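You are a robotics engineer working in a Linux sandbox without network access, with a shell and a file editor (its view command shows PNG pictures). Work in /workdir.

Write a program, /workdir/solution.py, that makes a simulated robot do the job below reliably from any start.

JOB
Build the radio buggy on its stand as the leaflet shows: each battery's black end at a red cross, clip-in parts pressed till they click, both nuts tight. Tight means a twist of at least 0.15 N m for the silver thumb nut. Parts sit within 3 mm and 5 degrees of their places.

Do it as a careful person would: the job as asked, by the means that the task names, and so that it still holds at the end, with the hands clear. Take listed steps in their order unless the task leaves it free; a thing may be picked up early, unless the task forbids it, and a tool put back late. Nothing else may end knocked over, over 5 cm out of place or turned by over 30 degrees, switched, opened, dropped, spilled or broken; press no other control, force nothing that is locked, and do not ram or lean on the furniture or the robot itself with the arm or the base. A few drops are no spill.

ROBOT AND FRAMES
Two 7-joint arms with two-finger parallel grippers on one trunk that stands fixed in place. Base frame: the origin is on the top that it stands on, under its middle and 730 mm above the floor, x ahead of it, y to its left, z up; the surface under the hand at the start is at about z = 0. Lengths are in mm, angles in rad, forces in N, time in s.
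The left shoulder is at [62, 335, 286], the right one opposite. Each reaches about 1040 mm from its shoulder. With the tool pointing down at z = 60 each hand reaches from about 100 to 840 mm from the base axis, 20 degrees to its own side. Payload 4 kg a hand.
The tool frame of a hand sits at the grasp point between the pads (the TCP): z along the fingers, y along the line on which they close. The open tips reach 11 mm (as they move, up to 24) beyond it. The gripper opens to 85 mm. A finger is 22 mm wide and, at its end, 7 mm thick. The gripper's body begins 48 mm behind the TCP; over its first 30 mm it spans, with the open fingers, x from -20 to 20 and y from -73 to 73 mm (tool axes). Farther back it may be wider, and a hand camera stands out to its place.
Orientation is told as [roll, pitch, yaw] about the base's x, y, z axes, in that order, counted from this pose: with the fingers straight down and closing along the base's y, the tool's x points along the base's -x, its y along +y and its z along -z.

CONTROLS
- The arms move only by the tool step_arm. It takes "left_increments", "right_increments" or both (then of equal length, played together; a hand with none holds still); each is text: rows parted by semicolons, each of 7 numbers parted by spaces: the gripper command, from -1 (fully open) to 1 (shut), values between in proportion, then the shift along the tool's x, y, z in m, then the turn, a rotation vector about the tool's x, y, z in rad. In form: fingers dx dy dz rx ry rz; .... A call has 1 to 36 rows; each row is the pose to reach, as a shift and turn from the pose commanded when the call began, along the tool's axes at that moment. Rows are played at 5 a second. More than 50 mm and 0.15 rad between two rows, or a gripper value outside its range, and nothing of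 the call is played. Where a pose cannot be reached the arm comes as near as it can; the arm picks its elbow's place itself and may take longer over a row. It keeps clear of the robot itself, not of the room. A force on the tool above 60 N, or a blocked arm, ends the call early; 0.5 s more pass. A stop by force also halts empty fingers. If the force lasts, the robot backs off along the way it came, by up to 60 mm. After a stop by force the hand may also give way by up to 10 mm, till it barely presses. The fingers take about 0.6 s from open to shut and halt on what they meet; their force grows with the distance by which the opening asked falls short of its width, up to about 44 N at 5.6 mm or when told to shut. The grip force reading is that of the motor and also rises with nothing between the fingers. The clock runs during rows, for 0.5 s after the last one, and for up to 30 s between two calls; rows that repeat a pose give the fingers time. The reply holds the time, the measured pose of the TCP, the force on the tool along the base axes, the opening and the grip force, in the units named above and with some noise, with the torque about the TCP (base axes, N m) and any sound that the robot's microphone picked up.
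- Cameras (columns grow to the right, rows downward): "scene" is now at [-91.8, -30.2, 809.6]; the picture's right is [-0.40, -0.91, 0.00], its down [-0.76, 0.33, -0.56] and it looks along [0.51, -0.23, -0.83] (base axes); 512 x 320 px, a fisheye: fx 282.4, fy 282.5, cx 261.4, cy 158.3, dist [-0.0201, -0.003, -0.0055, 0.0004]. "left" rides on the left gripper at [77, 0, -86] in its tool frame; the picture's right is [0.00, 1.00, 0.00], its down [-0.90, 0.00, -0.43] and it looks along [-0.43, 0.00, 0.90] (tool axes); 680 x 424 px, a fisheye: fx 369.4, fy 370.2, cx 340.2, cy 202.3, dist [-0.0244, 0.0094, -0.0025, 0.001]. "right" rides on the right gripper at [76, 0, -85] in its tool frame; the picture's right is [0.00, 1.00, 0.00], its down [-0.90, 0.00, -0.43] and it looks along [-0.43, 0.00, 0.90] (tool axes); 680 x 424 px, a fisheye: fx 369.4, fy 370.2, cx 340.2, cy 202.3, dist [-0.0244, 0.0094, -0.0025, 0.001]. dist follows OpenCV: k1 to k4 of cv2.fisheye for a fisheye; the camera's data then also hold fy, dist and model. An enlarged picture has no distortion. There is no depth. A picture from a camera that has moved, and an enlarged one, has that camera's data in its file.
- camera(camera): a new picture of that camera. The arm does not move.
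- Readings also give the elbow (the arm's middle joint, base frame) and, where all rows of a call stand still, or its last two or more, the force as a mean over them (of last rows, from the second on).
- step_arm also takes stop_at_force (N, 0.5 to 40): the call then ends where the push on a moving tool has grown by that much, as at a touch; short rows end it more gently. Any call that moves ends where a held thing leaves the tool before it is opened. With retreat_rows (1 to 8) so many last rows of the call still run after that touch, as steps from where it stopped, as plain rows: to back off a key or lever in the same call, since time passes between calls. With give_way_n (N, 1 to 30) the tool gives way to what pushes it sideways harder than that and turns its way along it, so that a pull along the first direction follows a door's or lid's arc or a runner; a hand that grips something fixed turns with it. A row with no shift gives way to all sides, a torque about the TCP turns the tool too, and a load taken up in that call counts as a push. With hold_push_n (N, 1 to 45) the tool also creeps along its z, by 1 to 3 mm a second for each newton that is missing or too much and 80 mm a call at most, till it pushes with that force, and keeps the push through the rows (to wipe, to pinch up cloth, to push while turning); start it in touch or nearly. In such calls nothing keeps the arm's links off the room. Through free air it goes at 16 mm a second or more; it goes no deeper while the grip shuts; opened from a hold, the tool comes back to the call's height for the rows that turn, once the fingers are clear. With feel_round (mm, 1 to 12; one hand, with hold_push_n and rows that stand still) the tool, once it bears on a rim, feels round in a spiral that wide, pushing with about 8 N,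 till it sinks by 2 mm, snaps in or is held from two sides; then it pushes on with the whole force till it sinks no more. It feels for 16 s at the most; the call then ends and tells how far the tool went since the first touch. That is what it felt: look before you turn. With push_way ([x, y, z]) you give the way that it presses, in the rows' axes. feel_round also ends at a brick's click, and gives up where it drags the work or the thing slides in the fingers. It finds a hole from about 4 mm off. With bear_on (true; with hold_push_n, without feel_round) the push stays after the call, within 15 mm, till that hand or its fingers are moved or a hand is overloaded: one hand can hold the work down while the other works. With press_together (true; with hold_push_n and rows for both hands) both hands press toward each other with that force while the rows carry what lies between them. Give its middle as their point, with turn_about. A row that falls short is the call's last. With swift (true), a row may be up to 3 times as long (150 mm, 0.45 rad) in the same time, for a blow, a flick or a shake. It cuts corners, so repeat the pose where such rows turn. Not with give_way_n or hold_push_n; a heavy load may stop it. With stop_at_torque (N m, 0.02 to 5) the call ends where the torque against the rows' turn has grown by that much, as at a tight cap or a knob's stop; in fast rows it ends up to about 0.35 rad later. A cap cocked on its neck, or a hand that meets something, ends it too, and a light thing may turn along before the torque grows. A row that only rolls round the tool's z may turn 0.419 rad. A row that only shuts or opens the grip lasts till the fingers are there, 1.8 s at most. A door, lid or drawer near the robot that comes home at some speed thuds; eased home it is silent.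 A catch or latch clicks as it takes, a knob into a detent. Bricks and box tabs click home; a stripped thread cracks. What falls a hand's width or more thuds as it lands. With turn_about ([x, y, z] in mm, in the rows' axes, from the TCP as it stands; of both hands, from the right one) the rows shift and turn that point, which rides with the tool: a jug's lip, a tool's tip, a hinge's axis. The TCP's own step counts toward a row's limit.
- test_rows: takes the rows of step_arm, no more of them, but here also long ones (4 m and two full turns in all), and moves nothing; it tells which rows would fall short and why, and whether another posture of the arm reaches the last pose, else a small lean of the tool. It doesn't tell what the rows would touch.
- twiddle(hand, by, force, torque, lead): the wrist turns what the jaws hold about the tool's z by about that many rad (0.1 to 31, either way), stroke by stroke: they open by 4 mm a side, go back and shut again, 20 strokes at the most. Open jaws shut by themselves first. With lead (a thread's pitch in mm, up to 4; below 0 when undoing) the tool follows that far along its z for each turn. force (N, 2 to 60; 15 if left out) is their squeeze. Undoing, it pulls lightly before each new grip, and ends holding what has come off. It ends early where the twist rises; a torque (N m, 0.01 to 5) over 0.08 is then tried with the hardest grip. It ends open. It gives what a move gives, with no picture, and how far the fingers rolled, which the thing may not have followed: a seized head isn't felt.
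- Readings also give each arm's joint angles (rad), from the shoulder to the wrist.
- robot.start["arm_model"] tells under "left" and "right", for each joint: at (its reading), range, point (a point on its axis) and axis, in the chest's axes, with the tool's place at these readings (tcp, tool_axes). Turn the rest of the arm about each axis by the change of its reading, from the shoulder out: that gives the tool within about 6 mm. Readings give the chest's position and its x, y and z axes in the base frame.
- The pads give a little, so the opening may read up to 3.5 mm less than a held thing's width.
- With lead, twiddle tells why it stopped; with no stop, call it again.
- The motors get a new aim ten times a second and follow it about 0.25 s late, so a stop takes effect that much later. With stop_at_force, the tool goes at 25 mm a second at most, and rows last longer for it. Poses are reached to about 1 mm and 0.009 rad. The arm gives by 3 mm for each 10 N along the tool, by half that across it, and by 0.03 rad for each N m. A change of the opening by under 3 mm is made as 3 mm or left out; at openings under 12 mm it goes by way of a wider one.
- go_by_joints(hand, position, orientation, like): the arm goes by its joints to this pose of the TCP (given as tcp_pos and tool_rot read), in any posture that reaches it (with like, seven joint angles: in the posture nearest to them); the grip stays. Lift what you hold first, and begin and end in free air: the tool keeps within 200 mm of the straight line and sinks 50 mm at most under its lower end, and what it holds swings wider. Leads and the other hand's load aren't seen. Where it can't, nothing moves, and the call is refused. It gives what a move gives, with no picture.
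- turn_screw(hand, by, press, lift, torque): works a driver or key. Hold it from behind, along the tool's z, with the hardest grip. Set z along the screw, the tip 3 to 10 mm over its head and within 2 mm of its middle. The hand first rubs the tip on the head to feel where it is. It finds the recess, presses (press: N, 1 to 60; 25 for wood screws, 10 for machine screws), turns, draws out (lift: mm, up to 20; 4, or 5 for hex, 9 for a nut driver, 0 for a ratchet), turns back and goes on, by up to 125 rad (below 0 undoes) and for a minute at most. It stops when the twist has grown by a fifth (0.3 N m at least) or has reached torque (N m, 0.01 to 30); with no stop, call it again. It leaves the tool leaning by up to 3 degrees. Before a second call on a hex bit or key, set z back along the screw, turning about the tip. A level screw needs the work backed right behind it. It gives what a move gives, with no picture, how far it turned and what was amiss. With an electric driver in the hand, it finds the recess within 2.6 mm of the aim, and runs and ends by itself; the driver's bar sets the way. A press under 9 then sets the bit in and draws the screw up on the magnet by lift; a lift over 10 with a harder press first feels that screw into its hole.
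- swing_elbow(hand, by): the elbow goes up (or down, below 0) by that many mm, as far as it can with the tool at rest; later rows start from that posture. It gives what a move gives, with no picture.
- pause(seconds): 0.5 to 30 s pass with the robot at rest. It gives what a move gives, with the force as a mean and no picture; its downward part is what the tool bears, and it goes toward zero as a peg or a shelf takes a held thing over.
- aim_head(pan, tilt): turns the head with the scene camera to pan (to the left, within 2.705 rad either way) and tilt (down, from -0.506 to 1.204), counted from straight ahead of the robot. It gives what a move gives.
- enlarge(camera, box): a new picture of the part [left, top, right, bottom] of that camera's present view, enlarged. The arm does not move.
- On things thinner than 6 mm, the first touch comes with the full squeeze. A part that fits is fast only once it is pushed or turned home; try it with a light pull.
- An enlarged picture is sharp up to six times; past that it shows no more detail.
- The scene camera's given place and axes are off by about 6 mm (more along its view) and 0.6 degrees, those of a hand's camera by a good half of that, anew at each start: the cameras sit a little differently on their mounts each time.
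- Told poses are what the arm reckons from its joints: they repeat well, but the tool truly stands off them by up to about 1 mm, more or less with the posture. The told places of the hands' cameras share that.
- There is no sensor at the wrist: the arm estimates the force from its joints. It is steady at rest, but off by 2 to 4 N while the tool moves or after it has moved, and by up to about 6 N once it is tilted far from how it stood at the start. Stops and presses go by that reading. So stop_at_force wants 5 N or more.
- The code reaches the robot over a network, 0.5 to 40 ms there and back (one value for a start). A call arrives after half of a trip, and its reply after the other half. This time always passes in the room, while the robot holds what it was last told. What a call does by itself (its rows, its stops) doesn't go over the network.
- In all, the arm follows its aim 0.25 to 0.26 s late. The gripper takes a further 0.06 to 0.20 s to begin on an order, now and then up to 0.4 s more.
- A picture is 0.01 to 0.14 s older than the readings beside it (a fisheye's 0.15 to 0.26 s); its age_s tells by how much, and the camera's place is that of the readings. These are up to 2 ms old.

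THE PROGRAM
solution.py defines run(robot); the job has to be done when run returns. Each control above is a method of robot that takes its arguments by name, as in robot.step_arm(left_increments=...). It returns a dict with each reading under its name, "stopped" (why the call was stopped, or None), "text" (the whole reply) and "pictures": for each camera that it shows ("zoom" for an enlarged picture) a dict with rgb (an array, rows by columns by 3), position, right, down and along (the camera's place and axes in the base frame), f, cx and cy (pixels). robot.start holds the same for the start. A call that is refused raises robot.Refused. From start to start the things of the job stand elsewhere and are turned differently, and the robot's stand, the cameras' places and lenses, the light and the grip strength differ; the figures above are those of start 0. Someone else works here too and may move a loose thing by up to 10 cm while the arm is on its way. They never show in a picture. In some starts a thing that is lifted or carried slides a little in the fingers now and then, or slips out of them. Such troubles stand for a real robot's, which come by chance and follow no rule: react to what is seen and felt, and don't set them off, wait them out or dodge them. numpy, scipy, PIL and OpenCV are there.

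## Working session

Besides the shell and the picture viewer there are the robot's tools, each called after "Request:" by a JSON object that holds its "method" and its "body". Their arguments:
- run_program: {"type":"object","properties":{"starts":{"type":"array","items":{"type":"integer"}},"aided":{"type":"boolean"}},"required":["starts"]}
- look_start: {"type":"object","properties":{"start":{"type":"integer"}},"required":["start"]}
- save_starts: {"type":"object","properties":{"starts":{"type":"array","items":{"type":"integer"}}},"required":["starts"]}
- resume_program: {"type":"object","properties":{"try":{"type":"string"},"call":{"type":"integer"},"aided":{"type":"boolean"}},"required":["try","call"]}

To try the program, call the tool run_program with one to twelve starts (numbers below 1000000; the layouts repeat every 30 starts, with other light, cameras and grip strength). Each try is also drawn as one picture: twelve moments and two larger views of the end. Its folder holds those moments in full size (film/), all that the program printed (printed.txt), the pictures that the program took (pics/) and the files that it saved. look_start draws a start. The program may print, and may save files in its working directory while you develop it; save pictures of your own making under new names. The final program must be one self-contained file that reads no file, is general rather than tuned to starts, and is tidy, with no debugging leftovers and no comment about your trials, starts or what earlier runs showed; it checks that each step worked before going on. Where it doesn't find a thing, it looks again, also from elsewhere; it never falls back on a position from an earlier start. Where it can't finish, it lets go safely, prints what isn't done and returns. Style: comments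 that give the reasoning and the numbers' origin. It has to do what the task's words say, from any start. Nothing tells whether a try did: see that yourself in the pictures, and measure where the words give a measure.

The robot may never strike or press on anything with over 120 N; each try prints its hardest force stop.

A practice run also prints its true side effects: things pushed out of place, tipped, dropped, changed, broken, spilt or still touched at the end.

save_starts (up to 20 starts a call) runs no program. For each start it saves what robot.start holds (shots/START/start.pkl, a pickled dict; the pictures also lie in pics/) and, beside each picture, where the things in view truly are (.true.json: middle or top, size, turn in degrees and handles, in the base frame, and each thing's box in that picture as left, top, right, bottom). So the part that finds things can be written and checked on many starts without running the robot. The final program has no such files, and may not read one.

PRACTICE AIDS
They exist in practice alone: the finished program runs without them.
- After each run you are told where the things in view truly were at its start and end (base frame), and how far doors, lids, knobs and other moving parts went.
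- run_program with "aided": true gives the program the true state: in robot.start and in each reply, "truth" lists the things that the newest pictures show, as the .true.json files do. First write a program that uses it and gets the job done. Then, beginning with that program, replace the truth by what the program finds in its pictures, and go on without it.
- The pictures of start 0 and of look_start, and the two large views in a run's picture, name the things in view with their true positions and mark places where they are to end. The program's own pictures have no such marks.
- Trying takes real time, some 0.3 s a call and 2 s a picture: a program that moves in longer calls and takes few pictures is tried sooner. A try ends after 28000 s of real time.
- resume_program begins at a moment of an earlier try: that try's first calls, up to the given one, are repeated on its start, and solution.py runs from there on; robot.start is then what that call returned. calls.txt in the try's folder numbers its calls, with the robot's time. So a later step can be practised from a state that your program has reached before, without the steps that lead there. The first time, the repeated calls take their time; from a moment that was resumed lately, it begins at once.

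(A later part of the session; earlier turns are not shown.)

```bash
cd /workdir && cat src/a_geom.py src/b_models.py
```

```text
import functools
import itertools
import re

import cv2
import numpy as np
from scipy.optimize import least_squares
from scipy.spatial import ConvexHull
from scipy.spatial.distance import cdist
from scipy.spatial.transform import Rotation

X, Y, Z = np.eye(3)


# ---------------------------------------------------------------- geometry (mm, rad)

def unit(v):
    v = np.asarray(v, float)
    return v / (np.linalg.norm(v, axis=-1, keepdims=True) + 1e-12)


def turn(vector):
    """The 4 x 4 pose that turns by a rotation vector."""
    T = np.eye(4)
    T[:3, :3] = cv2.Rodrigues(np.asarray(vector, float))[0]
    return T


def swing(a, b):
    """The shortest turn that takes direction a to direction b."""
    axis = np.cross(a, b)
    return turn(unit(axis) * np.arctan2(np.linalg.norm(axis), np.dot(a, b)))


def shift(x, y=None, z=None):
    T = np.eye(4)
    T[:3, 3] = x if y is None else (x, y, z)
    return T


def frame(x_axis, y_axis, z_axis, origin):
    T = shift(origin)
    T[:3, :3] = np.column_stack([x_axis, y_axis, z_axis])
    return T


def inv(T):
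    out = np.eye(4)
    out[:3, :3] = T[:3, :3].T
    out[:3, 3] = -T[:3, :3].T @ T[:3, 3]
    return out


def carry(T, points):
    return np.asarray(points, float) @ T[:3, :3].T + T[:3, 3]


def rotvec(T):
    return Rotation.from_matrix(T[:3, :3]).as_rotvec()


def nudged(T, twist):
    """T shifted by twist[:3] and turned by twist[3:] about its own origin, both in the outer axes."""
    out = T.copy()
    out[:3, :3] = turn(twist[3:])[:3, :3] @ T[:3, :3]
    out[:3, 3] += twist[:3]
    return out


def between(A, B, share):
    """The pose that lies this share of the way from A to B."""
    return nudged(A, share * np.r_[B[:3, 3] - A[:3, 3], rotvec(B @ inv(A))])


def apart(A, B):
    """Distance and angle between two poses."""
    return np.linalg.norm(A[:3, 3] - B[:3, 3]), np.linalg.norm(rotvec(B @ inv(A)))


def box(xs, ys, zs, paint, bevel=None):
    """A block. bevel = (height, inset in x, inset in y) draws its top in, like the chassis' lead-ins."""
    if bevel is None:
        return np.array(list(itertools.product(xs, ys, zs)), float), paint
    h, dx, dy = bevel
    (x0, x1), (y0, y1) = sorted(xs), sorted(ys)
    lower = itertools.product(xs, ys, (zs[0], zs[1] - h))
    upper = itertools.product((x0 + dx, x1 - dx), (y0 + dy, y1 - dy), zs[1:])
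    return np.array([*lower, *upper], float), paint


def prism(axis, outline, span, paint):
    """An outline, given in the two other coordinates, drawn out along an axis (0, 1 or 2)."""
    return np.array([np.insert(np.array(p, float), axis, s) for s in span for p in outline]), paint


def lathe(axis, profile, paint, at=(0, 0), sides=24):
    """A round piece from (place along the axis, radius) pairs."""
    angles = np.arange(sides) * 2 * np.pi / sides
    # Corners lie a little outside the circle and flats as much inside it.
    ring = np.c_[np.cos(angles), np.sin(angles)] * 2 / (1 + np.cos(np.pi / sides))
    return np.vstack([np.insert(ring * r + at, axis, s, axis=1) for s, r in profile]), paint


def moved(T, pieces):
    return [(carry(T, corners), paint) for corners, paint in pieces]


class Solid:
    """A union of convex, painted pieces, for ray casting, clearance tests and edge prediction."""

    def __init__(self, pieces):
        self.pieces = pieces
        self.corners = np.vstack([corners for corners, _ in pieces])
        self.paints = np.array([PAINTS.index(paint) for _, paint in pieces])
        planes, self.first, ends, sides, owner = [], [], [], [], []
        base = 0
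        for k, (corners, _) in enumerate(pieces):
            hull = ConvexHull(corners)
            self.first.append(sum(map(len, planes)))
            _, once = np.unique(hull.equations.round(4) + 0.0, axis=0, return_index=True)
            planes.append(hull.equations[once])
            normals = hull.equations[:, :3]
            for a, (triangle, neighbours) in enumerate(zip(hull.simplices, hull.neighbors)):
                for opposite, b in enumerate(neighbours):
                    if a < b and normals[a] @ normals[b] < 0.99999:
                        ends.append(base + np.delete(triangle, opposite))
                        sides.append((normals[a], normals[b]))
                        owner.append(k)
            base += len(corners)
        self.planes = np.vstack(planes).astype(np.float32)
        self.ends, self.sides, self.owner = np.array(ends), np.array(sides), np.array(owner)
        # Facets of round pieces meet at under 25 degrees and show no line between them.
        self.creased = (self.sides[:, 0] * self.sides[:, 1]).sum(1) < np.cos(0.45)
        self.low, self.high = self.corners.min(0), self.corners.max(0)
        self.middle = (self.low + self.high) / 2
        self.radius = np.linalg.norm(self.corners - self.middle, axis=1).max()

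    def cast(self, origin, rays):
        """For each ray, how many of its lengths away it enters the solid (inf if never), and the paint there."""
        closing = rays.astype(np.float32) @ self.planes[:, :3].T
        closing[np.abs(closing) < 1e-7] = 1e-7
        reach = -(self.planes[:, :3] @ origin.astype(np.float32) + self.planes[:, 3]) / closing
        enter = np.maximum.reduceat(np.where(closing < 0, reach, 0), self.first, axis=1)
        leave = np.minimum.reduceat(np.where(closing > 0, reach, np.inf), self.first, axis=1)
        enter[enter >= leave] = np.inf
        return enter.min(1), self.paints[enter.argmin(1)]

    def clearance(self, points, exact_within=25):
        """A lower bound on each point's distance from the solid; negative inside it."""
        out = np.maximum(self.low - points, points - self.high).max(1)
        near = out < exact_within
        if near.any():
            heights = points[near].astype(np.float32) @ self.planes[:, :3].T + self.planes[:, 3]
            out[near] = np.maximum(out[near], np.maximum.reduceat(heights, self.first, axis=1).min(1))
        return out

    def advance(self, points, margin):
        """How far the solid, grown by the margin, can go along its z, coming from behind, until it meets a point."""
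        least = np.inf
        for (corners, _), planes in zip(self.pieces, np.split(self.planes, self.first[1:])):
            low, high = corners.min(0) - margin, corners.max(0) + margin
            ahead = points[(points[:, 0] > low[0]) & (points[:, 0] < high[0]) & (points[:, 1] > low[1]) & (points[:, 1] < high[1])]
            if len(ahead):
                facing = np.where(np.abs(planes[:, 2]) < 1e-6, 1e-6, planes[:, 2])
                reach = (ahead @ planes[:, :3].T + planes[:, 3] - margin) / facing
                enter, leave = reach[:, facing > 0].max(1), reach[:, facing < 0].min(1)
                least = min(least, enter[enter < leave].min(initial=np.inf))
        return least

    @functools.cache
    def skin(self, spacing):
        """Points all over the surface, about this far apart; corners and edges are preferred."""
        ends = self.corners[self.ends]
        edge, share = self.along_edges(np.arange(len(ends)), spacing / 2)
        points = [self.corners, ends[edge, 0] + share[:, None] * (ends[edge, 1] - ends[edge, 0])]
        for corners, _ in self.pieces:
            for a, b, c in corners[ConvexHull(corners).simplices]:
                steps = [np.linspace(0, 1, 2 + int(1.5 * np.linalg.norm(side) / spacing)) for side in (b - a, c - a)]
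                u, v = (grid.ravel() for grid in np.meshgrid(*steps))
                points.append((a + u[:, None] * (b - a) + v[:, None] * (c - a))[u + v <= 1])
        points = np.vstack(points)
        points = points[np.unique(np.floor(points / spacing), axis=0, return_index=True)[1]]
        return np.vstack([points[self.clearance(points) > -0.05], self.corners]).astype(np.float32)

    def along_edges(self, chosen, spacing):
        """Evenly spaced samples on the chosen edges: the edge and the share of its length."""
        lengths = np.linalg.norm(np.diff(self.corners[self.ends[chosen]], axis=1)[:, 0], axis=1)
        total = np.cumsum(lengths)
        marks = np.arange(spacing / 2, total[-1], spacing)
        k = np.searchsorted(total, marks)
        return chosen[k], 1 - (total[k] - marks) / lengths[k]


class Thing:
    """A solid at a pose."""

    def __init__(self, solid, pose):
        self.solid, self.pose = solid, pose

    @property
    def middle(self):
        return carry(self.pose, self.solid.middle)

    def outline(self, border=0):
        """The corners of a box round it."""
        return carry(self.pose, list(itertools.product(*zip(self.solid.low - border, self.solid.high + border))))

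    def cast(self, origin, rays):
        back = inv(self.pose)
        return self.solid.cast(carry(back, origin), rays @ back[:3, :3].T)

    def clearance(self, points, exact_within=25):
        return self.solid.clearance(carry(inv(self.pose), points), exact_within)


# ---------------------------------------------------------------- the kit, as measured in enlarged pictures

# Typical colours under the room's light.
COLOURS = {
    'table': (150, 135, 95), 'wood': (160, 110, 72), 'grey': (125, 125, 130), 'blue': (42, 72, 140),
    'green': (48, 118, 62), 'purple': (85, 42, 125), 'red': (180, 40, 40), 'orange': (195, 100, 32),
    'yellow': (170, 125, 28), 'black': (38, 38, 42), 'white': (210, 205, 195), 'steel': (165, 165, 165),
    'brass': (190, 150, 60), 'hole': (45, 42, 36), 'mirror': (140, 130, 100), 'silver': (175, 175, 178),
    'paper': (190, 180, 170), 'robot': (40, 40, 38),
}
PAINTS = list(COLOURS)
LOG_COLOURS = np.log(np.array(list(COLOURS.values()), float) + 6)
# These may show any brightness and take on the colour of what is near them.
SHINY = np.isin(PAINTS, ('steel', 'brass', 'hole', 'mirror', 'silver', 'robot'))
BOTH = (-1, 1)

# Places along the chassis, whose frame has its origin on the middle of its floor and x to the front.
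DECK = 32.0                             # the floor's height over the table
AXLES, POSTS = (-82, 82), (-44, 60)
BAYS = (-17.75, 17.75, 0)               # the middle one last: its neighbours then guide it in


def chassis_pieces():
    def rib(xs, ys, height):
        return box(xs, ys, (0, height), 'grey', (1.2, 0.7, 0.7))

    pieces = [box((-118, 118), (-28, 28), (-4, 0), 'grey'), box((-126, 126), (-25, 25), (-DECK, -4), 'wood'),
              box((-74, -58), (-19.3, 6.3), (0, 3), 'grey'),
              rib((-76, -74), (-17, 4), 6.1), rib((-58, -56), (-17, 4), 6.1),
              rib((-70.7, -61.3), (-20.8, -19.3), 6.1), rib((-70.7, -61.3), (6.3, 7.8), 6.1)]
    for s in BOTH:
        pieces += [box((s * 118.4, s * 124.4), (-20, 20), (-4, 0), 'wood'),
                   box((s * 126, s * 147), (-12, 12), (-DECK, 2 - DECK), 'steel'),
                   box((-45, 45), (s * 28.4, s * 34.4), (-DECK, 5), 'wood'),
                   box((-8 + s * 25.7, -8 + s * 28.8), (-28, 28), (0, 12), 'grey', (1.5, 1, 0.1)),
                   rib((38 + s * 12.4, 38 + s * 14.5), (-20.4, 20.4), 4.6),
                   rib((23.5, 52.5), (s * 18.3, s * 20.4), 4.6),
                   rib((-110.4 + s * 4.2, -110.4 + s * 6.6), (-12.5, 12.5), 12),
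                   rib((-117, -103.8), (s * 10.2, s * 12.5), 12),
                   rib((-76 + s * 23.4, -76 + s * 25.5), (-22.5, 22.5), 3.7),
                   rib((82 + s * 14.4, 82 + s * 16.5), (-22.5, 22.5), 3.7),
                   lathe(2, [(0, 3), (8, 3), (11, 1.3)], 'grey', (110, s * 14), 16)]
        for x in AXLES:
            pieces.append(box((x - 8, x + 8), (s * 21, s * 27), (0, 11), 'grey'))
            pieces += [box((x + t * 2.4, x + t * 8), (s * 21, s * 27), (0, 18), 'grey', (2.5, 1.5, 1.5)) for t in BOTH]
        pieces += [box((-28, 12), (s * y - 1.5, s * y + 1.5), (0, 7.4), 'grey', (1.5, 1, 1)) for y in (8.87, 26.6)]
        pieces += [box((36, 40), (s * y - 1.25, s * y + 1.25), (0, 0.2), 'brass') for y in (3, 9)]
    for x in POSTS:
        pieces += [lathe(2, [(0, 4.1), (32, 4.1)], 'grey', (x, 0), 16),
                   lathe(2, [(32, 2.4), (47, 2.4), (48, 1.6)], 'steel', (x, 0), 16)]
    for y in BAYS:
        pieces += [box((8 - a, 8 + a), (y - b, y + b), (0, 0.15), 'red') for a, b in ((5, 1.2), (1.2, 5))]
    return pieces


def motor_pieces():
    # A circle of 20 mm with two flats 15.5 mm apart.
    arc = np.linspace(-0.887, 0.887, 7)
    outline = 10 * np.vstack([s * np.c_[np.sin(arc), np.cos(arc)] for s in BOTH])
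    return [prism(1, outline, (-12.5, -8), 'red'), prism(1, outline, (-8, 12.3), 'steel'),
            lathe(1, [(12.3, 1), (15.2, 1)], 'steel', sides=8), lathe(1, [(15.2, 4.9), (21.2, 4.9)], 'brass', sides=16)]


def axle_pieces():
    pieces = [lathe(1, [(-28, 2), (28, 2)], 'steel', sides=16)]
    for s in BOTH:
        pieces += [lathe(1, [(s * 27.6, 4.3), (s * 29, 5.6), (s * 34, 5.6)], 'yellow', sides=16),
                   lathe(1, [(s * 34, 19.5), (s * 36.5, 23.5), (s * 51.5, 23.5), (s * 54, 19.5)], 'black', sides=20),
                   lathe(1, [(s * 33.9, 14.5), (s * 54.1, 15)], 'yellow', sides=16)]
    return pieces


def cap_pieces(half, height, paint):
    """The gearbox cover and the axle clamp: a roof on two legs, with a block over each bearing."""
    pieces = [box((-half, half), (-27, 27), (height - 3, height), paint, (0.7, 0.7, 0.7))]
    for s in BOTH:
        pieces += [box((-half, half), (s * 21.2, s * 27), (18.2, height - 3), paint),
                   box((s * (half - 3), s * half), (-20.1, 20.1), (0, height - 3), paint)]
    return pieces


def body_pieces():
    def slab(outline, paint):
        return np.array([(x, s * y, z) for x, y, z in outline for s in BOTH], float), paint

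    pieces = [box((-101, 99), (-28, 28), (0, 2.5), 'red'),
              slab([(-26.5, 20.5, 2.5), (44, 20.5, 2.5), (44, 20.5, 4.5), (-26.5, 20.5, 4.5),
                    (-14, 19.8, 20.7), (23, 19.8, 20.7)], 'red'),
              slab([(99, 25.7, 2.5), (99, 25.7, 0), (119, 25.7, -10.2), (118, 25.7, -12)], 'red'),
              slab([(27.5, 16.4, 17.5), (41.6, 16.4, 6.7), (26.5, 16.4, 16.5), (40.6, 16.4, 5.7)], 'black'),
              lathe(2, [(2.5, 5.6), (11.6, 5.6)], 'black', (-76, 13), 16)]
    for s in BOTH:
        pieces += [prism(1, [(-49, 0), (51.5, 0), (46, -12), (-43.5, -12)], (s * 26, s * 28), 'red'),
                   box((67.7, 98.6), (s * 2.7, s * 9.3), (2.5, 2.7), 'white'),
                   box((-11.4, 19.4), (s * 2.7, s * 9.3), (20.7, 20.9), 'white')]
    return pieces + [lathe(2, [(2.5, 2.8), (2.6, 2.8)], 'hole', (x, 0), 16) for x in POSTS]


def jaw_pieces(gap):
    """The palm and the fingers with their links, in the tool's frame."""
    tip, y = tip_reach(gap), gap / 2
    pieces = [prism(0, [(-20, -48), (20, -48), (43, -80), (43, -100), (-43, -100), (-43, -80)], (-20, 20), 'robot')]
    for s in BOTH:
        pieces += [box((-11, 11), (s * y, s * (y + 7.3)), (tip - 37.5, tip), 'robot'),
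                   box((-7.7, 7.7), (s * (y + 1), s * (y + 12.5)), (tip - 45, tip - 6.5), 'robot'),
                   prism(0, [(s * a, b) for a, b in ((y + 2, tip - 38), (y + 14, tip - 38), (y + 32, tip - 47),
                                                     (62 + y / 6, -66 - y / 2), (40, -96), (8, -80))], (-14, 14), 'robot'),
                   prism(0, [(s * a, b) for a, b in ((y + 1, tip - 46), (y + 14, tip - 40), (20, -84), (6, -80))],
                         (-19.7, 19.7), 'robot')]
    return pieces


def tip_reach(gap):
    """How far the finger tips stand beyond the TCP: 11 mm when open and 24 mm when shut, on links of 57.5 mm."""
    return np.sqrt(57.5 ** 2 - (gap / 2 - 5.7) ** 2) - 33.1


@functools.cache
def jaws(gap):
    """What a hand's camera sees of that hand."""
    return Solid(jaw_pieces(gap))


@functools.cache
def gripper(gap):
    """The whole hand: jaws, wrist, the camera on its stalk and the two housings."""
    return Solid(jaw_pieces(gap) + [
        lathe(2, [(-90, 38), (-190, 46)], 'robot', sides=8),
        prism(1, [(30, -112), (62, -90), (84, -82), (97, -108), (35, -128)], (-14, 14), 'robot'),
        box((30, 74), (-47, 47), (-163, -139), 'robot'), box((-52, -30), (-18, 18), (-124, -80), 'robot')])


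CHASSIS = Solid(chassis_pieces())
BATTERY_RACK = Solid([box((-30, 30), (-75, 75), (0, 10), 'wood')] + [
    box((s * 17, s * 23), (y + t * 6.3, y + t * 9.1), (10, 12.3), 'wood') for s in BOTH for t in BOTH for y in (-50, 0, 50)])
AERIAL_RACK = Solid([box((-22.5, 22.5), (-68, 139), (0, 10), 'wood'), lathe(2, [(10, 7.7), (20, 7.7)], 'wood', sides=16),
                     box((-13.5, 13.5), (-60, -46), (10, 22), 'wood'),
                     *(lathe(2, [(10, 1.8), (19, 1.8)], 'steel', (0, y), 8) for y in (55, 110))])
# The leaflet leans back on a prop; its origin is the middle of its lower edge.
LEAFLET = Solid([prism(1, [(0, 0), (190, 265), (193, 0)], (-210, 210), 'paper')])


class Hold:
    """Two opposite faces that the pads can take, at these two places along an axis of the part.

    enough: the area in mm2 that the pads should cover. within: limits on the part's z for that area.
    squash: how much the faces give in the grip.
    """

    def __init__(self, axis, span, enough, within=(-np.inf, np.inf), squash=0):
        self.axis, self.span, self.enough, self.within, self.squash = axis, span, enough, within, squash
        self.width = span[1] - span[0]
        self.gap = self.width - squash

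    def patch(self, solid):
        """Points, one to the mm2, midway between the faces wherever both are there."""
        across = [np.arange(solid.low[k] + 0.5, solid.high[k]) for k in range(3) if k != self.axis]
        grid = np.array(list(itertools.product(*across)))
        both = [solid.clearance(np.insert(grid, self.axis, end, axis=1)) < 0
                for end in (self.span[0] + 0.3, self.span[1] - 0.3)]
        points = np.insert(grid[both[0] & both[1]], self.axis, np.mean(self.span), axis=1)
        return points[(points[:, 2] >= self.within[0]) & (points[:, 2] <= self.within[1])]


class Kind:
    """A sort of part: its shape, how it can be held, how it can lie, and the turns that leave it the same.

    downs: the part's directions that can point down when it lies on the table, the usual one first.
    """

    def __init__(self, name, pieces, holds, downs, half_turn=None, round_about=None):
        self.name, self.solid, self.holds, self.round_about = name, Solid(pieces), holds, round_about
        self.twins = [np.eye(4)] if round_about is None else [turn(round_about * a) for a in STEPS]
        if half_turn is not None:
            self.twins += [turn(half_turn * np.pi) @ twin for twin in self.twins]
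        self.rests = [self.resting(unit(down)) for down in downs]

    def resting(self, down):
        """The pose on the table, with the middle over the origin."""
        pose = (swing(down, -Z) if down[2] < 0.99 else turn(X * np.pi)) @ shift(-self.solid.middle)
        return shift(-Z * carry(pose, self.solid.corners)[:, 2].min()) @ pose


class Part(Thing):
    def __init__(self, kind, pose):
        super().__init__(kind.solid, pose)
        self.kind, self.fitted = kind, False


STEPS = np.radians(np.arange(0, 360, 15))
MOTOR = Kind('motor', motor_pieces(), [Hold(1, (-12.5, 21.2), 65), Hold(0, (-7.75, 7.75), 150), Hold(2, (-10, 10), 50)],
             [X, -Z, -Y], half_turn=Y)
# A squeezed tyre takes the whole axle out of shape. Across the tread that does no harm; across its width it would.
AXLE_HOLDS = [Hold(0, (-23.5, 23.5), 80, squash=15.5)]
REAR_AXLE = Kind('rear axle', axle_pieces() + [lathe(1, [(9, 12.1), (15, 12.1)], 'white', sides=20)], AXLE_HOLDS,
                 [-Z, Y, -Y], round_about=Y)
FRONT_AXLE = Kind('front axle', axle_pieces(), AXLE_HOLDS, [-Z, Y], half_turn=Z, round_about=Y)
COVER = Kind('gearbox cover', cap_pieces(23, 29, 'blue'), [Hold(0, (-23, 23), 200), Hold(1, (-27, 27), 150)],
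             [-Z, X, Z, Y, (0, 18.2, -6.9)], half_turn=Z)
CLAMP = Kind('axle clamp', cap_pieces(14, 23, 'green'), [Hold(0, (-14, 14), 180), Hold(1, (-27, 27), 60)],
             [-Z, X, Z, (0, 18.2, -6.9)], half_turn=Z)
BATTERY = Kind('battery', [lathe(0, [(-25, 6.3), (-24.3, 7), (9, 7)], 'orange'), lathe(0, [(9, 7), (23.3, 7), (24, 6.3)], 'black'),
                           lathe(0, [(24, 2.5), (25.2, 2.5)], 'steel', sides=12)],
               [Hold(1, (-7, 7), 60)], [-Z, -X], round_about=X)
BUMPER = Kind('bumper', [prism(2, [(-9, -31), (9.2, -31), (16, -23.5), (19, 0), (16, 23.5), (9.2, 31), (-9, 31)], (0, 14), 'black'),
                         *(lathe(2, [(-0.1, 3.3), (14.1, 3.3)], 'hole', (0, s * 14), 16) for s in BOTH)],
              [Hold(1, (-31, 31), 90), Hold(2, (0, 14), 200), Hold(0, (-9, 19), 50)], [-Z, Z, -X, Y, -Y])
RECEIVER = Kind('receiver', [box((-12, 12), (-18, 18), (0, 17), 'purple'), box((-8, 8), (-14, 14), (17, 17.2), 'white')],
                [Hold(1, (-18, 18), 180), Hold(0, (-12, 12), 180), Hold(2, (0, 17), 180)], [-Z, X, Y, Z], half_turn=Z)
BODY = Kind('body', body_pieces(), [Hold(1, (-28, 28), 180)], [-Z, Z, Y, -Y])
# The nut's fluted sides mirror the table. Fingers on more than the top 8 mm would hit the cabin as they turn it.
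NUT = Kind('thumb nut', [lathe(2, [(0, 6.5), (16, 6.5)], 'mirror'), lathe(2, [(16, 12.8), (27.8, 12.8)], 'mirror'),
                         lathe(2, [(27.8, 12.8), (28, 12.8)], 'silver'), lathe(2, [(-0.1, 2.7), (28.1, 2.7)], 'hole', sides=16)],
           [Hold(1, (-12.8, 12.8), 28, (21, 28))], [-Z, X, Z, (16, 0, -6.3)], round_about=Z)
WING = Kind('wing', [box((-4, 4), (-10, 10), (0, 56), 'black'), box((-15.5, 15.5), (-42, 42), (56, 59.7), 'white'),
                     *(box((-16.5, 16.5), (s * 42, s * 44.2), (50.5, 66), 'black') for s in BOTH)],
            [Hold(1, (-10, 10), 100, (0, 50)), Hold(0, (-4, 4), 200, (0, 50))], [(50.5, 0, -12.5), X, Z], half_turn=Z)
AERIAL = Kind('aerial', [lathe(2, [(0, 1.5), (1, 2.2), (8, 2.2)], 'black', sides=12),
                         lathe(2, [(8, 5.9), (24, 5.9), (30, 2.5)], 'black', sides=16), lathe(2, [(30, 1.45), (85, 1.45)], 'steel', sides=12),
                         lathe(2, [(82.5, 1.6), (84.5, 4), (88.5, 4), (91, 1.9)], 'yellow', sides=16)],
              [Hold(1, (-5.9, 5.9), 40)], [-Z, (76, 0, 1.9)], round_about=Z)
```

```bash
cd /workdir && cat src/c_vision.py src/d_arm.py
```

```text
# ---------------------------------------------------------------- fitting models to pictures

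class View:
    """An enlarged picture (so a plain pinhole one) with the pose of its camera."""

    def __init__(self, picture, mount=None):
        self.rgb = picture['rgb']
        right, along = unit(picture['right']), unit(picture['along'])
        right = unit(right - along * (right @ along))
        self.told = frame(right, np.cross(along, right), along, picture['position'])
        self.told_f = picture['f']
        # Pixel centres are at whole numbers here, at halves in the camera's data.
        self.centre = np.array([picture['cx'], picture['cy']]) - 0.5
        self.mount = Mount() if mount is None else mount
        self.size = np.array(self.rgb.shape[1::-1])
        self.cover = []     # parts of the robot that stand in the picture
        # In logarithms, light level and colour cast drop out of every difference.
        self.log = np.log(cv2.GaussianBlur(self.rgb.astype(np.float32), (0, 0), 0.9) + 6)

    @property
    def pose(self):
        return self.told @ self.mount.offset

    @property
    def f(self):
        return self.told_f * self.mount.lens

    def pixels(self, points):
        local = carry(inv(self.pose), points)
        return self.centre + self.f * local[..., :2] / np.maximum(local[..., 2:], 1)

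    def rays(self, pixels):
        """Rays through pixels, of unit depth."""
        flat = (np.asarray(pixels, float) - self.centre) / self.f
        return np.concatenate([flat, np.ones_like(flat[..., :1])], -1) @ self.pose[:3, :3].T

    def on_level(self, pixels, z):
        rays, origin = self.rays(pixels), self.pose[:3, 3]
        return origin + rays * (z - origin[2]) / np.minimum(rays[..., 2:], -1e-3)

    def sees(self, pixels, border=0):
        return ((pixels >= border) & (pixels <= self.size - 1 - border)).all(-1)

    def cast(self, things, pixels):
        """Depth and paint of the nearest of the things at each pixel; the table where there is none."""
        rays, origin = self.rays(pixels), self.pose[:3, 3]
        depth, paint = np.full(len(rays), np.inf), np.full(len(rays), PAINTS.index('table'))
        for thing in things:
            off = np.linalg.norm(np.cross(unit(rays), thing.middle - origin), axis=1)
            near = np.flatnonzero(off < thing.solid.radius)
            if len(near):
                reach, its_paint = thing.cast(origin, rays[near])
                closer = reach < depth[near]
                depth[near[closer]], paint[near[closer]] = reach[closer], its_paint[closer]
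        return depth, paint


class Mount:
    """How a camera truly sits relative to its told pose, and its true focal length over the told one."""

    def __init__(self):
        self.offset, self.lens = np.eye(4), 1.0


def sample(image, pixels):
    pixels = pixels.astype(np.float32)
    return cv2.remap(image, pixels[..., 0], pixels[..., 1], cv2.INTER_LINEAR, borderMode=cv2.BORDER_REPLICATE)


def stress_hue(steps):
    """Log colour steps with the change of hue stressed: shadows and shading change only brightness."""
    grey = steps.mean(-1, keepdims=True)
    return (grey + 2.5 * (steps - grey)) / np.sqrt(3)


class Edges:
    """Points on the visible edges of a thing, each with the picture's edges that lie near it.

    Offsets are in mm at the point's distance, along the edge's normal in the picture.
    """

    def __init__(self, view, thing, others, reach, count=400):
        solid, eye = thing.solid, view.pose[:3, 3]
        ends = solid.corners[solid.ends]
        facing = np.einsum('esk,ek->es', solid.sides, carry(inv(thing.pose), eye) - ends[:, 0]) > 0
        drawn = (facing[:, 0] != facing[:, 1]) | (facing.all(1) & solid.creased)
        at = view.pixels(carry(thing.pose, ends))
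        drawn &= ((at.max(1) > 0) & (at.min(1) < view.size)).all(1)
        drawn = np.flatnonzero(drawn)
        self.count = 0
        if not len(drawn):
            return
        length = np.linalg.norm(ends[drawn, 1] - ends[drawn, 0], axis=1).sum()
        edge, share = solid.along_edges(drawn, max(0.5, length / (2 * count)))
        direction = unit(ends[edge, 1] - ends[edge, 0]) @ thing.pose[:3, :3].T
        points = carry(thing.pose, ends[edge, 0] + share[:, None] * (ends[edge, 1] - ends[edge, 0]))
        pixels = view.pixels(points)
        tangent = view.pixels(points + direction) - pixels
        depth = (points - eye) @ view.pose[:3, 2]
        scale = view.f / np.maximum(depth, 1)
        keep = np.flatnonzero(view.sees(pixels, 4) & (depth > 20) & (np.linalg.norm(tangent, axis=1) > 0.25 * scale))
        scene = [thing, *(other for other in others if other is not thing), *view.cover]
        keep = keep[view.cast(scene, pixels[keep])[0] > depth[keep] - 0.4]
        self.count = len(keep)
        if not self.count:
            return
        self.edge, self.share, self.points = edge[keep], share[keep], points[keep]
        self.pixels, tangent, scale = pixels[keep], unit(tangent[keep]), scale[keep, None]
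        self.normal = tangent[:, ::-1] * (1, -1)
        # How the offset changes when the point moves, and when the focal length does.
        flat = (self.pixels - view.centre) / view.f
        spread = (self.normal * flat).sum(1)
        self.slope = np.c_[self.normal, -spread] @ view.pose[:3, :3].T
        self.lens_slope = spread * depth[keep]
        before, after = (view.cast(scene, self.pixels + side * 0.25 * scale * self.normal)[1] for side in (-1, 1))
        self.paints = np.c_[before, after]
        self._find_steps(view, tangent, scale, reach)

    def _find_steps(self, view, tangent, scale, reach):
        half = int(np.clip(reach * np.median(scale), 3, 60)) + 2
        across = np.arange(-half, half + 1)[None, :, None] * self.normal[:, None]
        profile = np.mean([sample(view.log, self.pixels[:, None] + across + t * tangent[:, None])
                           for t in (-3, -1.5, 0, 1.5, 3)], axis=0)
        steps = stress_hue(profile[:, 2:] - profile[:, :-2])
        strength = np.linalg.norm(steps, axis=2)
        # Between two paints the step must go the way that their colours lead one to expect.
        before, after = self.paints.T
        expected = stress_hue(LOG_COLOURS[after] - LOG_COLOURS[before])
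        self.telling = (np.linalg.norm(expected, axis=1) > 0.35) & ~SHINY[before] & ~SHINY[after]
        agreeing = np.einsum('nsk,nk->ns', steps, unit(expected)).clip(0)
        strength = np.where(self.telling[:, None], agreeing ** 2 / (strength + 1e-6) + 0.1 * strength, strength)
        left, here, right = strength[:, :-2], strength[:, 1:-1], strength[:, 2:]
        peaks = np.where((here > left) & (here >= right), here, 0)
        best = np.argsort(-peaks, axis=1)[:, :8]
        left, here, right, peaks = (np.take_along_axis(a, best, 1) for a in (left, here, right, peaks))
        fine = (0.5 * (left - right) / np.minimum(left - 2 * here + right, -1e-6)).clip(-0.5, 0.5)
        self.offsets = (best - (half - 2) + fine) / scale
        # Grain and wood texture make steps of up to about 0.03; real edges 0.1 and more.
        self.trust = peaks ** 2 / (peaks ** 2 + 0.06 ** 2) * (0.5 + 0.5 * peaks / (peaks.max(1, keepdims=True) + 1e-6))
        self.trust *= np.where(before != after, 1, 0.6)[:, None]
        self.pixel_size = 1 / scale[:, 0]

    def match(self, predicted, blur):
        """Each point's likely offset and the weight it deserves, if it lies near the predicted offset."""
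        blur = np.maximum(blur, 0.7 * self.pixel_size)[:, None]
        odds = self.trust * np.exp(-0.5 * ((self.offsets - predicted[:, None]) / blur) ** 2)
        total = odds.sum(1)
        return (odds * self.offsets).sum(1) / (total + 1e-9), total / (total + 0.15)

    def pose_slopes(self, origin):
        return np.c_[self.slope, np.cross(self.points - origin, self.slope)]

    def mount_slopes(self, view):
        slopes = -self.pose_slopes(view.pose[:3, 3])
        axes = view.pose[:3, :3]
        return np.c_[slopes[:, :3] @ axes, slopes[:, 3:] @ axes, self.lens_slope]

    def support(self):
        """The share of the points between two paints that have a clear edge of the picture on them."""
        blur = np.maximum(0.4, 1.2 * self.pixel_size)[:, None]
        found = (self.trust * np.exp(-0.5 * (self.offsets / blur) ** 2)).max(1).clip(0, 0.6) / 0.6
        weight = np.where(self.paints[:, 0] != self.paints[:, 1], 1, 0.25)
        return found @ weight / weight.sum()


def solve_edges(terms, stiffness, pull, reach):
    """The step in the unknowns that best lays the models' edges on the pictures' edges.

    terms: (Edges, slopes of their offsets by the unknowns). The prior, a stiffness matrix, draws the
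    step towards pull. Matching starts as wide as the reach and narrows, so that no single wrong edge decides.
    """
    step = np.zeros(len(pull))
    for blur in np.geomspace(reach / 2, min(0.2, reach / 2), 10):
        normal, side = stiffness.copy(), stiffness @ pull
        for edges, slopes in terms:
            offsets, weights = edges.match(slopes @ step, blur)
            # Errors along one edge go together, so a view counts like some 40 points of 0.15 mm each.
            weights = weights * min(1, 40 / edges.count) / 0.15 ** 2
            normal += slopes.T @ (slopes * weights[:, None])
            side += slopes.T @ (weights * offsets)
        step = np.linalg.solve(normal, side)
    return step


def fit(views, thing, others, doubt, reaches=(3, 1.2, 0.6), axes=None):
    """Refines the thing's pose; returns how well the pictures' edges support it, from 0 to 1.

    doubt: how far the pose may be off, three shifts and three turns along the given axes (the base's by default).
    others: what else may be in sight.
    """
    start = thing.pose
    basis = np.kron(np.eye(2), np.eye(3) if axes is None else axes[:3, :3])
    stiffness = basis @ np.diag(np.asarray(doubt, float) ** -2) @ basis.T
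    for reach in (*reaches, None):
        found = [Edges(view, thing, others, reach or 1) for view in views]
        found = [edges for edges in found if edges.count > 10]
        if not found:
            return 0.0
        if reach is None:
            return float(np.mean([edges.support() for edges in found]))
        pull = np.r_[start[:3, 3] - thing.pose[:3, 3], rotvec(start @ inv(thing.pose))]
        terms = [(edges, edges.pose_slopes(thing.pose[:3, 3])) for edges in found]
        thing.pose = nudged(thing.pose, solve_edges(terms, stiffness, pull, reach))


def solve_mount(shots, guess):
    """A hand camera's offset and the level chassis' pose, from (told camera pose, chassis as that camera sees it) pairs."""
    def poses(v):
        return shift(v[:3]) @ turn(v[3:6]), nudged(guess, np.r_[v[6:9], 0, 0, v[9]])

    def misfit(v):
        offset, chassis = poses(v)
        errors = [inv(chassis) @ told @ offset @ seen for told, seen in shots]
        # The arm's own reckoning is good to about 0.5 mm, a fitted tilt to 0.005 rad; the cameras sit some 4 mm and 0.006 rad off.
        return np.r_[np.concatenate([np.r_[e[:3, 3] / 0.5, rotvec(e) / 0.005] for e in errors]),
                     v[:3] / 4, v[3:6] / 0.006, v[6:8] / 10, (chassis[2, 3] - DECK) / 0.5]

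    return poses(least_squares(misfit, np.zeros(10), x_scale='jac').x)


# ---------------------------------------------------------------- the arms

TOOL_DOWN = np.diag([-1.0, 1.0, -1.0, 1.0])     # the tool's pose at roll = pitch = yaw = 0
FULL_GAP = 85.0
# Balls along the upper arm, forearm and wrist, as shares of shoulder, elbow, wrist and TCP; and their radii.
ARM_BALLS = np.array([(1 - s, s, 0, 0) for s in np.linspace(0.2, 1, 8)] + [(0, 1 - s, s, 0) for s in np.linspace(0.15, 1, 7)]
                     + [(0, 0, 1 - s, s) for s in (0.15, 0.3)])
ARM_RADII = np.repeat([58, 50, 50], [8, 7, 2])


class Trouble(Exception):
    """A step did not work out."""


class Chain:
    """Kinematics of one arm, from robot.start['arm_model']."""

    def __init__(self, start, name):
        model = start['arm_model'][name]
        chest = frame(*start['chest axes'], start['chest position'])
        self.at = np.array(model['at'])
        self.limit = np.array(model['range'])
        self.points = carry(chest, model['point'])
        self.axes = unit(np.array(model['axis']) @ chest[:3, :3].T)
        self.tool = chest @ frame(*model['tool_axes'], model['tcp'])
        # With all joints at zero the arm stands upright, its axes along z and y in turn.
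        self.upright_tool, points, axes = (a[0] for a in self.forward(np.zeros(7)))
        self.signs = np.sign(axes.sum(1))
        self.shoulder = np.r_[points[0, :2], points[1, 2]]
        self.upper, self.fore = points[3, 2] - points[1, 2], points[5, 2] - points[3, 2]
        self.wrist_to_tcp = self.upright_tool[2, 3] - points[5, 2]

    def forward(self, joints):
        """For each row of joint angles: the tool's pose, and a point on each joint's axis, and that axis."""
        joints = np.atleast_2d(joints)
        n = len(joints)
        turns = Rotation.from_rotvec(((joints - self.at)[..., None] * self.axes).reshape(-1, 3))
        turns = turns.as_matrix().reshape(n, 7, 3, 3)
        T = np.tile(np.eye(4), (n, 1, 1))
        points, axes = np.empty((n, 7, 3)), np.empty((n, 7, 3))
        for i in range(7):
            R = T[:, :3, :3].copy()
            points[:, i], axes[:, i] = R @ self.points[i] + T[:, :3, 3], R @ self.axes[i]
            T[:, :3, :3] = R @ turns[:, i]
            T[:, :3, 3] = points[:, i] - T[:, :3, :3] @ self.points[i]
        return T @ self.tool, points, axes

    def posture(self, pose, swivel=0.0, flipped=False, care=1.0):
        """Joint angles for a pose with the elbow up, or swivelled from there; None if a joint is near its end.

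        flipped: with the forearm rolled by half a turn and the wrist bent the other way. care: scales the margins.
        """
        line = pose[:3, 3] - self.wrist_to_tcp * pose[:3, 2] - self.shoulder
        span = np.linalg.norm(line)
        bend = (span ** 2 - self.upper ** 2 - self.fore ** 2) / (2 * self.upper * self.fore)
        if abs(bend) > 0.96 - 0.03 * care:
            return None
        bend = np.arccos(bend)
        lift = np.arctan2(self.fore * np.sin(bend), self.upper + self.fore * np.cos(bend))
        bearing = np.arctan2(line[1], line[0])
        upper = turn(Z * bearing) @ turn(Y * np.arccos(line[2] / span)) @ turn(Z * swivel) @ turn(-Y * lift)
        first = zyz(upper)
        if abs(wrapped(first[0] - bearing)) > np.pi / 2:
            first = wrapped(np.array([first[0] + np.pi, -first[1], first[2] + np.pi]))
        last = zyz((upper @ turn(Y * bend))[:3, :3].T @ pose[:3, :3] @ self.upright_tool[:3, :3].T)
        joints = np.r_[first, bend, last] * self.signs
        if flipped:
            joints[4:] = wrapped(np.array([joints[4] + np.pi, -joints[5], joints[6] + np.pi]))
        # The margins leave room for small corrections; a straight wrist would make those slow and wide.
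        spare = np.minimum(joints - self.limit[:, 0], self.limit[:, 1] - joints)
        if (spare / care < (0.15, 0.1, 0.15, 0.06, 0.15, 0.08, 0.15)).any() or abs(joints[5]) < 0.15 * care:
            return None
        return joints


def zyz(R):
    middle = np.arccos(np.clip(R[2, 2], -1, 1))
    return np.array([np.arctan2(R[1, 2], R[0, 2]), middle, np.arctan2(R[2, 1], -R[2, 0])])


def wrapped(angle):
    return (angle + np.pi) % (2 * np.pi) - np.pi


class Session:
    """The robot with its latest readings."""

    def __init__(self, robot):
        self.robot, self.reading = robot, robot.start
        self.sounds = []

    def call(self, control, **arguments):
        self.reading = getattr(self.robot, control)(**arguments)
        for line in re.findall(r'heard: (.*)', self.reading['text']):
            self.sounds += re.findall(r'snap|click|pop|thud|crack', line)
        return self.reading

    def enlarge(self, camera, box_, mount=None):
        reply = self.robot.enlarge(camera=camera, box=[int(round(v)) for v in box_])
        return View(reply['pictures']['zoom'], mount)


class Hand:
    """One arm with its gripper and camera."""

    def __init__(self, session, name):
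        self.session, self.name = session, name
        self.chain = Chain(session.robot.start, name)
        self.mount = Mount()
        self.lens = session.robot.start['pictures'][name]
        self.told_camera = inv(self.pose) @ View(self.lens).told
        self.aim, self.asked_gap = self.pose, FULL_GAP      # as commanded
        self.resting = self.joints      # its posture while the other arm works

    def read(self, key):
        return np.array(self.session.reading[f'{self.name}_{key}'], float)

    @property
    def pose(self):
        T = np.eye(4)
        T[:3, :3] = Rotation.from_euler('xyz', self.read('tool_rot')).as_matrix()
        return shift(self.read('tcp_pos')) @ T @ TOOL_DOWN

    @property
    def joints(self):
        return self.read('joint angles')

    @property
    def gap(self):
        return float(self.read('finger_gap'))

    @property
    def camera(self):
        """The camera's pose in the tool's frame."""
        return self.told_camera @ self.mount.offset

    def play(self, poses, **options):
        """Plays poses as rows, which count from the commanded pose."""
        back, grip = inv(self.aim), 1 - 2 * self.asked_gap / FULL_GAP
        steps = [back @ pose for pose in poses]
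        rows = ';'.join(' '.join(f'{v:.6f}' for v in (grip, *step[:3, 3] / 1000, *rotvec(step))) for step in steps)
        reply = self.session.call('step_arm', **{f'{self.name}_increments': rows}, **options)
        # The joints move in steps of 0.1 degrees, so the measured pose scatters by 0.2 mm round the commanded one,
        # which is the better guide. Only where a call has not gone as told is the commanded pose unknown.
        distance, angle = apart(poses[-1], self.pose)
        if distance > 1.5 or angle > 0.02 or reply['stopped']:
            self.aim = self.pose
        else:
            self.aim = shift(0.25 * (self.pose - poses[-1])[:3, 3]) @ poses[-1]
        return reply

    def slide(self, goal, speed=120, **options):
        """Goes straight to the goal at this speed in mm/s; rows last 0.2 s."""
        distance, angle = apart(self.aim, goal)
        count = int(np.clip(np.ceil(max(distance / (0.2 * speed), angle / 0.1)), 1, 35))
        return self.play([between(self.aim, goal, k / count) for k in range(1, count + 1)] + [goal], **options)

    def feel(self, goal, force, speed=10):
        """Slides towards the goal until it meets this force; tells whether it did."""
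        return self.slide(goal, speed, stop_at_force=force)['stopped'] is not None

    def set_gap(self, gap):
        self.asked_gap = float(np.clip(gap, 0, FULL_GAP))
        # Rubber that gives in the grip is taken for a lost part, which ends the call early.
        for _ in range(3):
            if not self.play([self.aim] * 2)['stopped']:
                break

    def go(self, joints, splits=2):
        """Moves all joints evenly to these angles. The robot refuses ways that bulge, so those are taken by halves."""
        pose = self.chain.forward(joints)[0][0]
        orientation = Rotation.from_matrix((pose @ TOOL_DOWN)[:3, :3]).as_euler('xyz')
        try:
            reply = self.session.call('go_by_joints', hand=self.name, position=pose[:3, 3].tolist(),
                                      orientation=orientation.tolist(), like=joints.tolist())
        except self.session.robot.Refused as refusal:
            if not splits:
                raise Trouble(refusal) from None
            self.go((self.joints + joints) / 2, splits - 1)
            self.go(joints, splits - 1)
        else:
            self.aim = pose if apart(pose, self.pose)[0] < 1.5 else self.pose
            note('went', self.name, np.abs(self.joints - joints).max(), self.pose[:3, 3])
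            if reply['stopped']:
                raise Trouble(reply['stopped'])

    def look(self, points):
        """An enlarged picture that takes in these points, as far as the camera sees them."""
        view = self.session.enlarge(self.name, box_round(self.lens, self.pose @ self.camera, points), self.mount)
        # The camera's told pose wanders by a millimetre against the tool's, though the two are bolted together.
        view.told = self.pose @ self.told_camera
        view.cover = [Thing(jaws(round(self.gap)), self.pose)]
        return view

    def pose_to_see(self, point, bearing, tilt, distance):
        """The tool's pose that aims the camera at the point, tilted from straight down towards the bearing."""
        along = np.array([np.sin(tilt) * np.cos(bearing), np.sin(tilt) * np.sin(bearing), -np.cos(tilt)])
        right = np.array([-np.sin(bearing), np.cos(bearing), 0])
        return frame(right, np.cross(along, right), along, point - distance * along) @ inv(self.camera)

    def balls(self, joints):
        """For each posture, the tool's pose and the centres of balls that fill the arm from shoulder to gripper."""
        tools, points, _ = self.chain.forward(joints)
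        wrist = tools[:, :3, 3] - self.chain.wrist_to_tcp * tools[:, :3, 2]
        ends = np.stack([np.broadcast_to(self.chain.shoulder, wrist.shape), points[:, 3], wrist, tools[:, :3, 3]], 1)
        return tools, ARM_BALLS @ ends


def box_round(lens, camera, points):
    """The box of a fisheye picture that holds the points. Its pixels count angles; the distortion is too small to matter."""
    local = carry(inv(camera), points)
    off = np.arctan2(np.linalg.norm(local[:, :2], axis=1), local[:, 2])
    size = np.array(lens['rgb'].shape[1::-1])
    pixels = np.clip((lens['cx'], lens['cy']) + lens['f'] * off[:, None] * unit(local[:, :2]), 0, size)
    # Enlarging more than six times shows no more detail.
    half = np.maximum(np.ptp(pixels, axis=0) / 2, size[0] / 12)
    centre = np.clip((pixels.min(0) + pixels.max(0)) / 2, half, size - half)
    return [*(centre - half), *(centre + half)]
```

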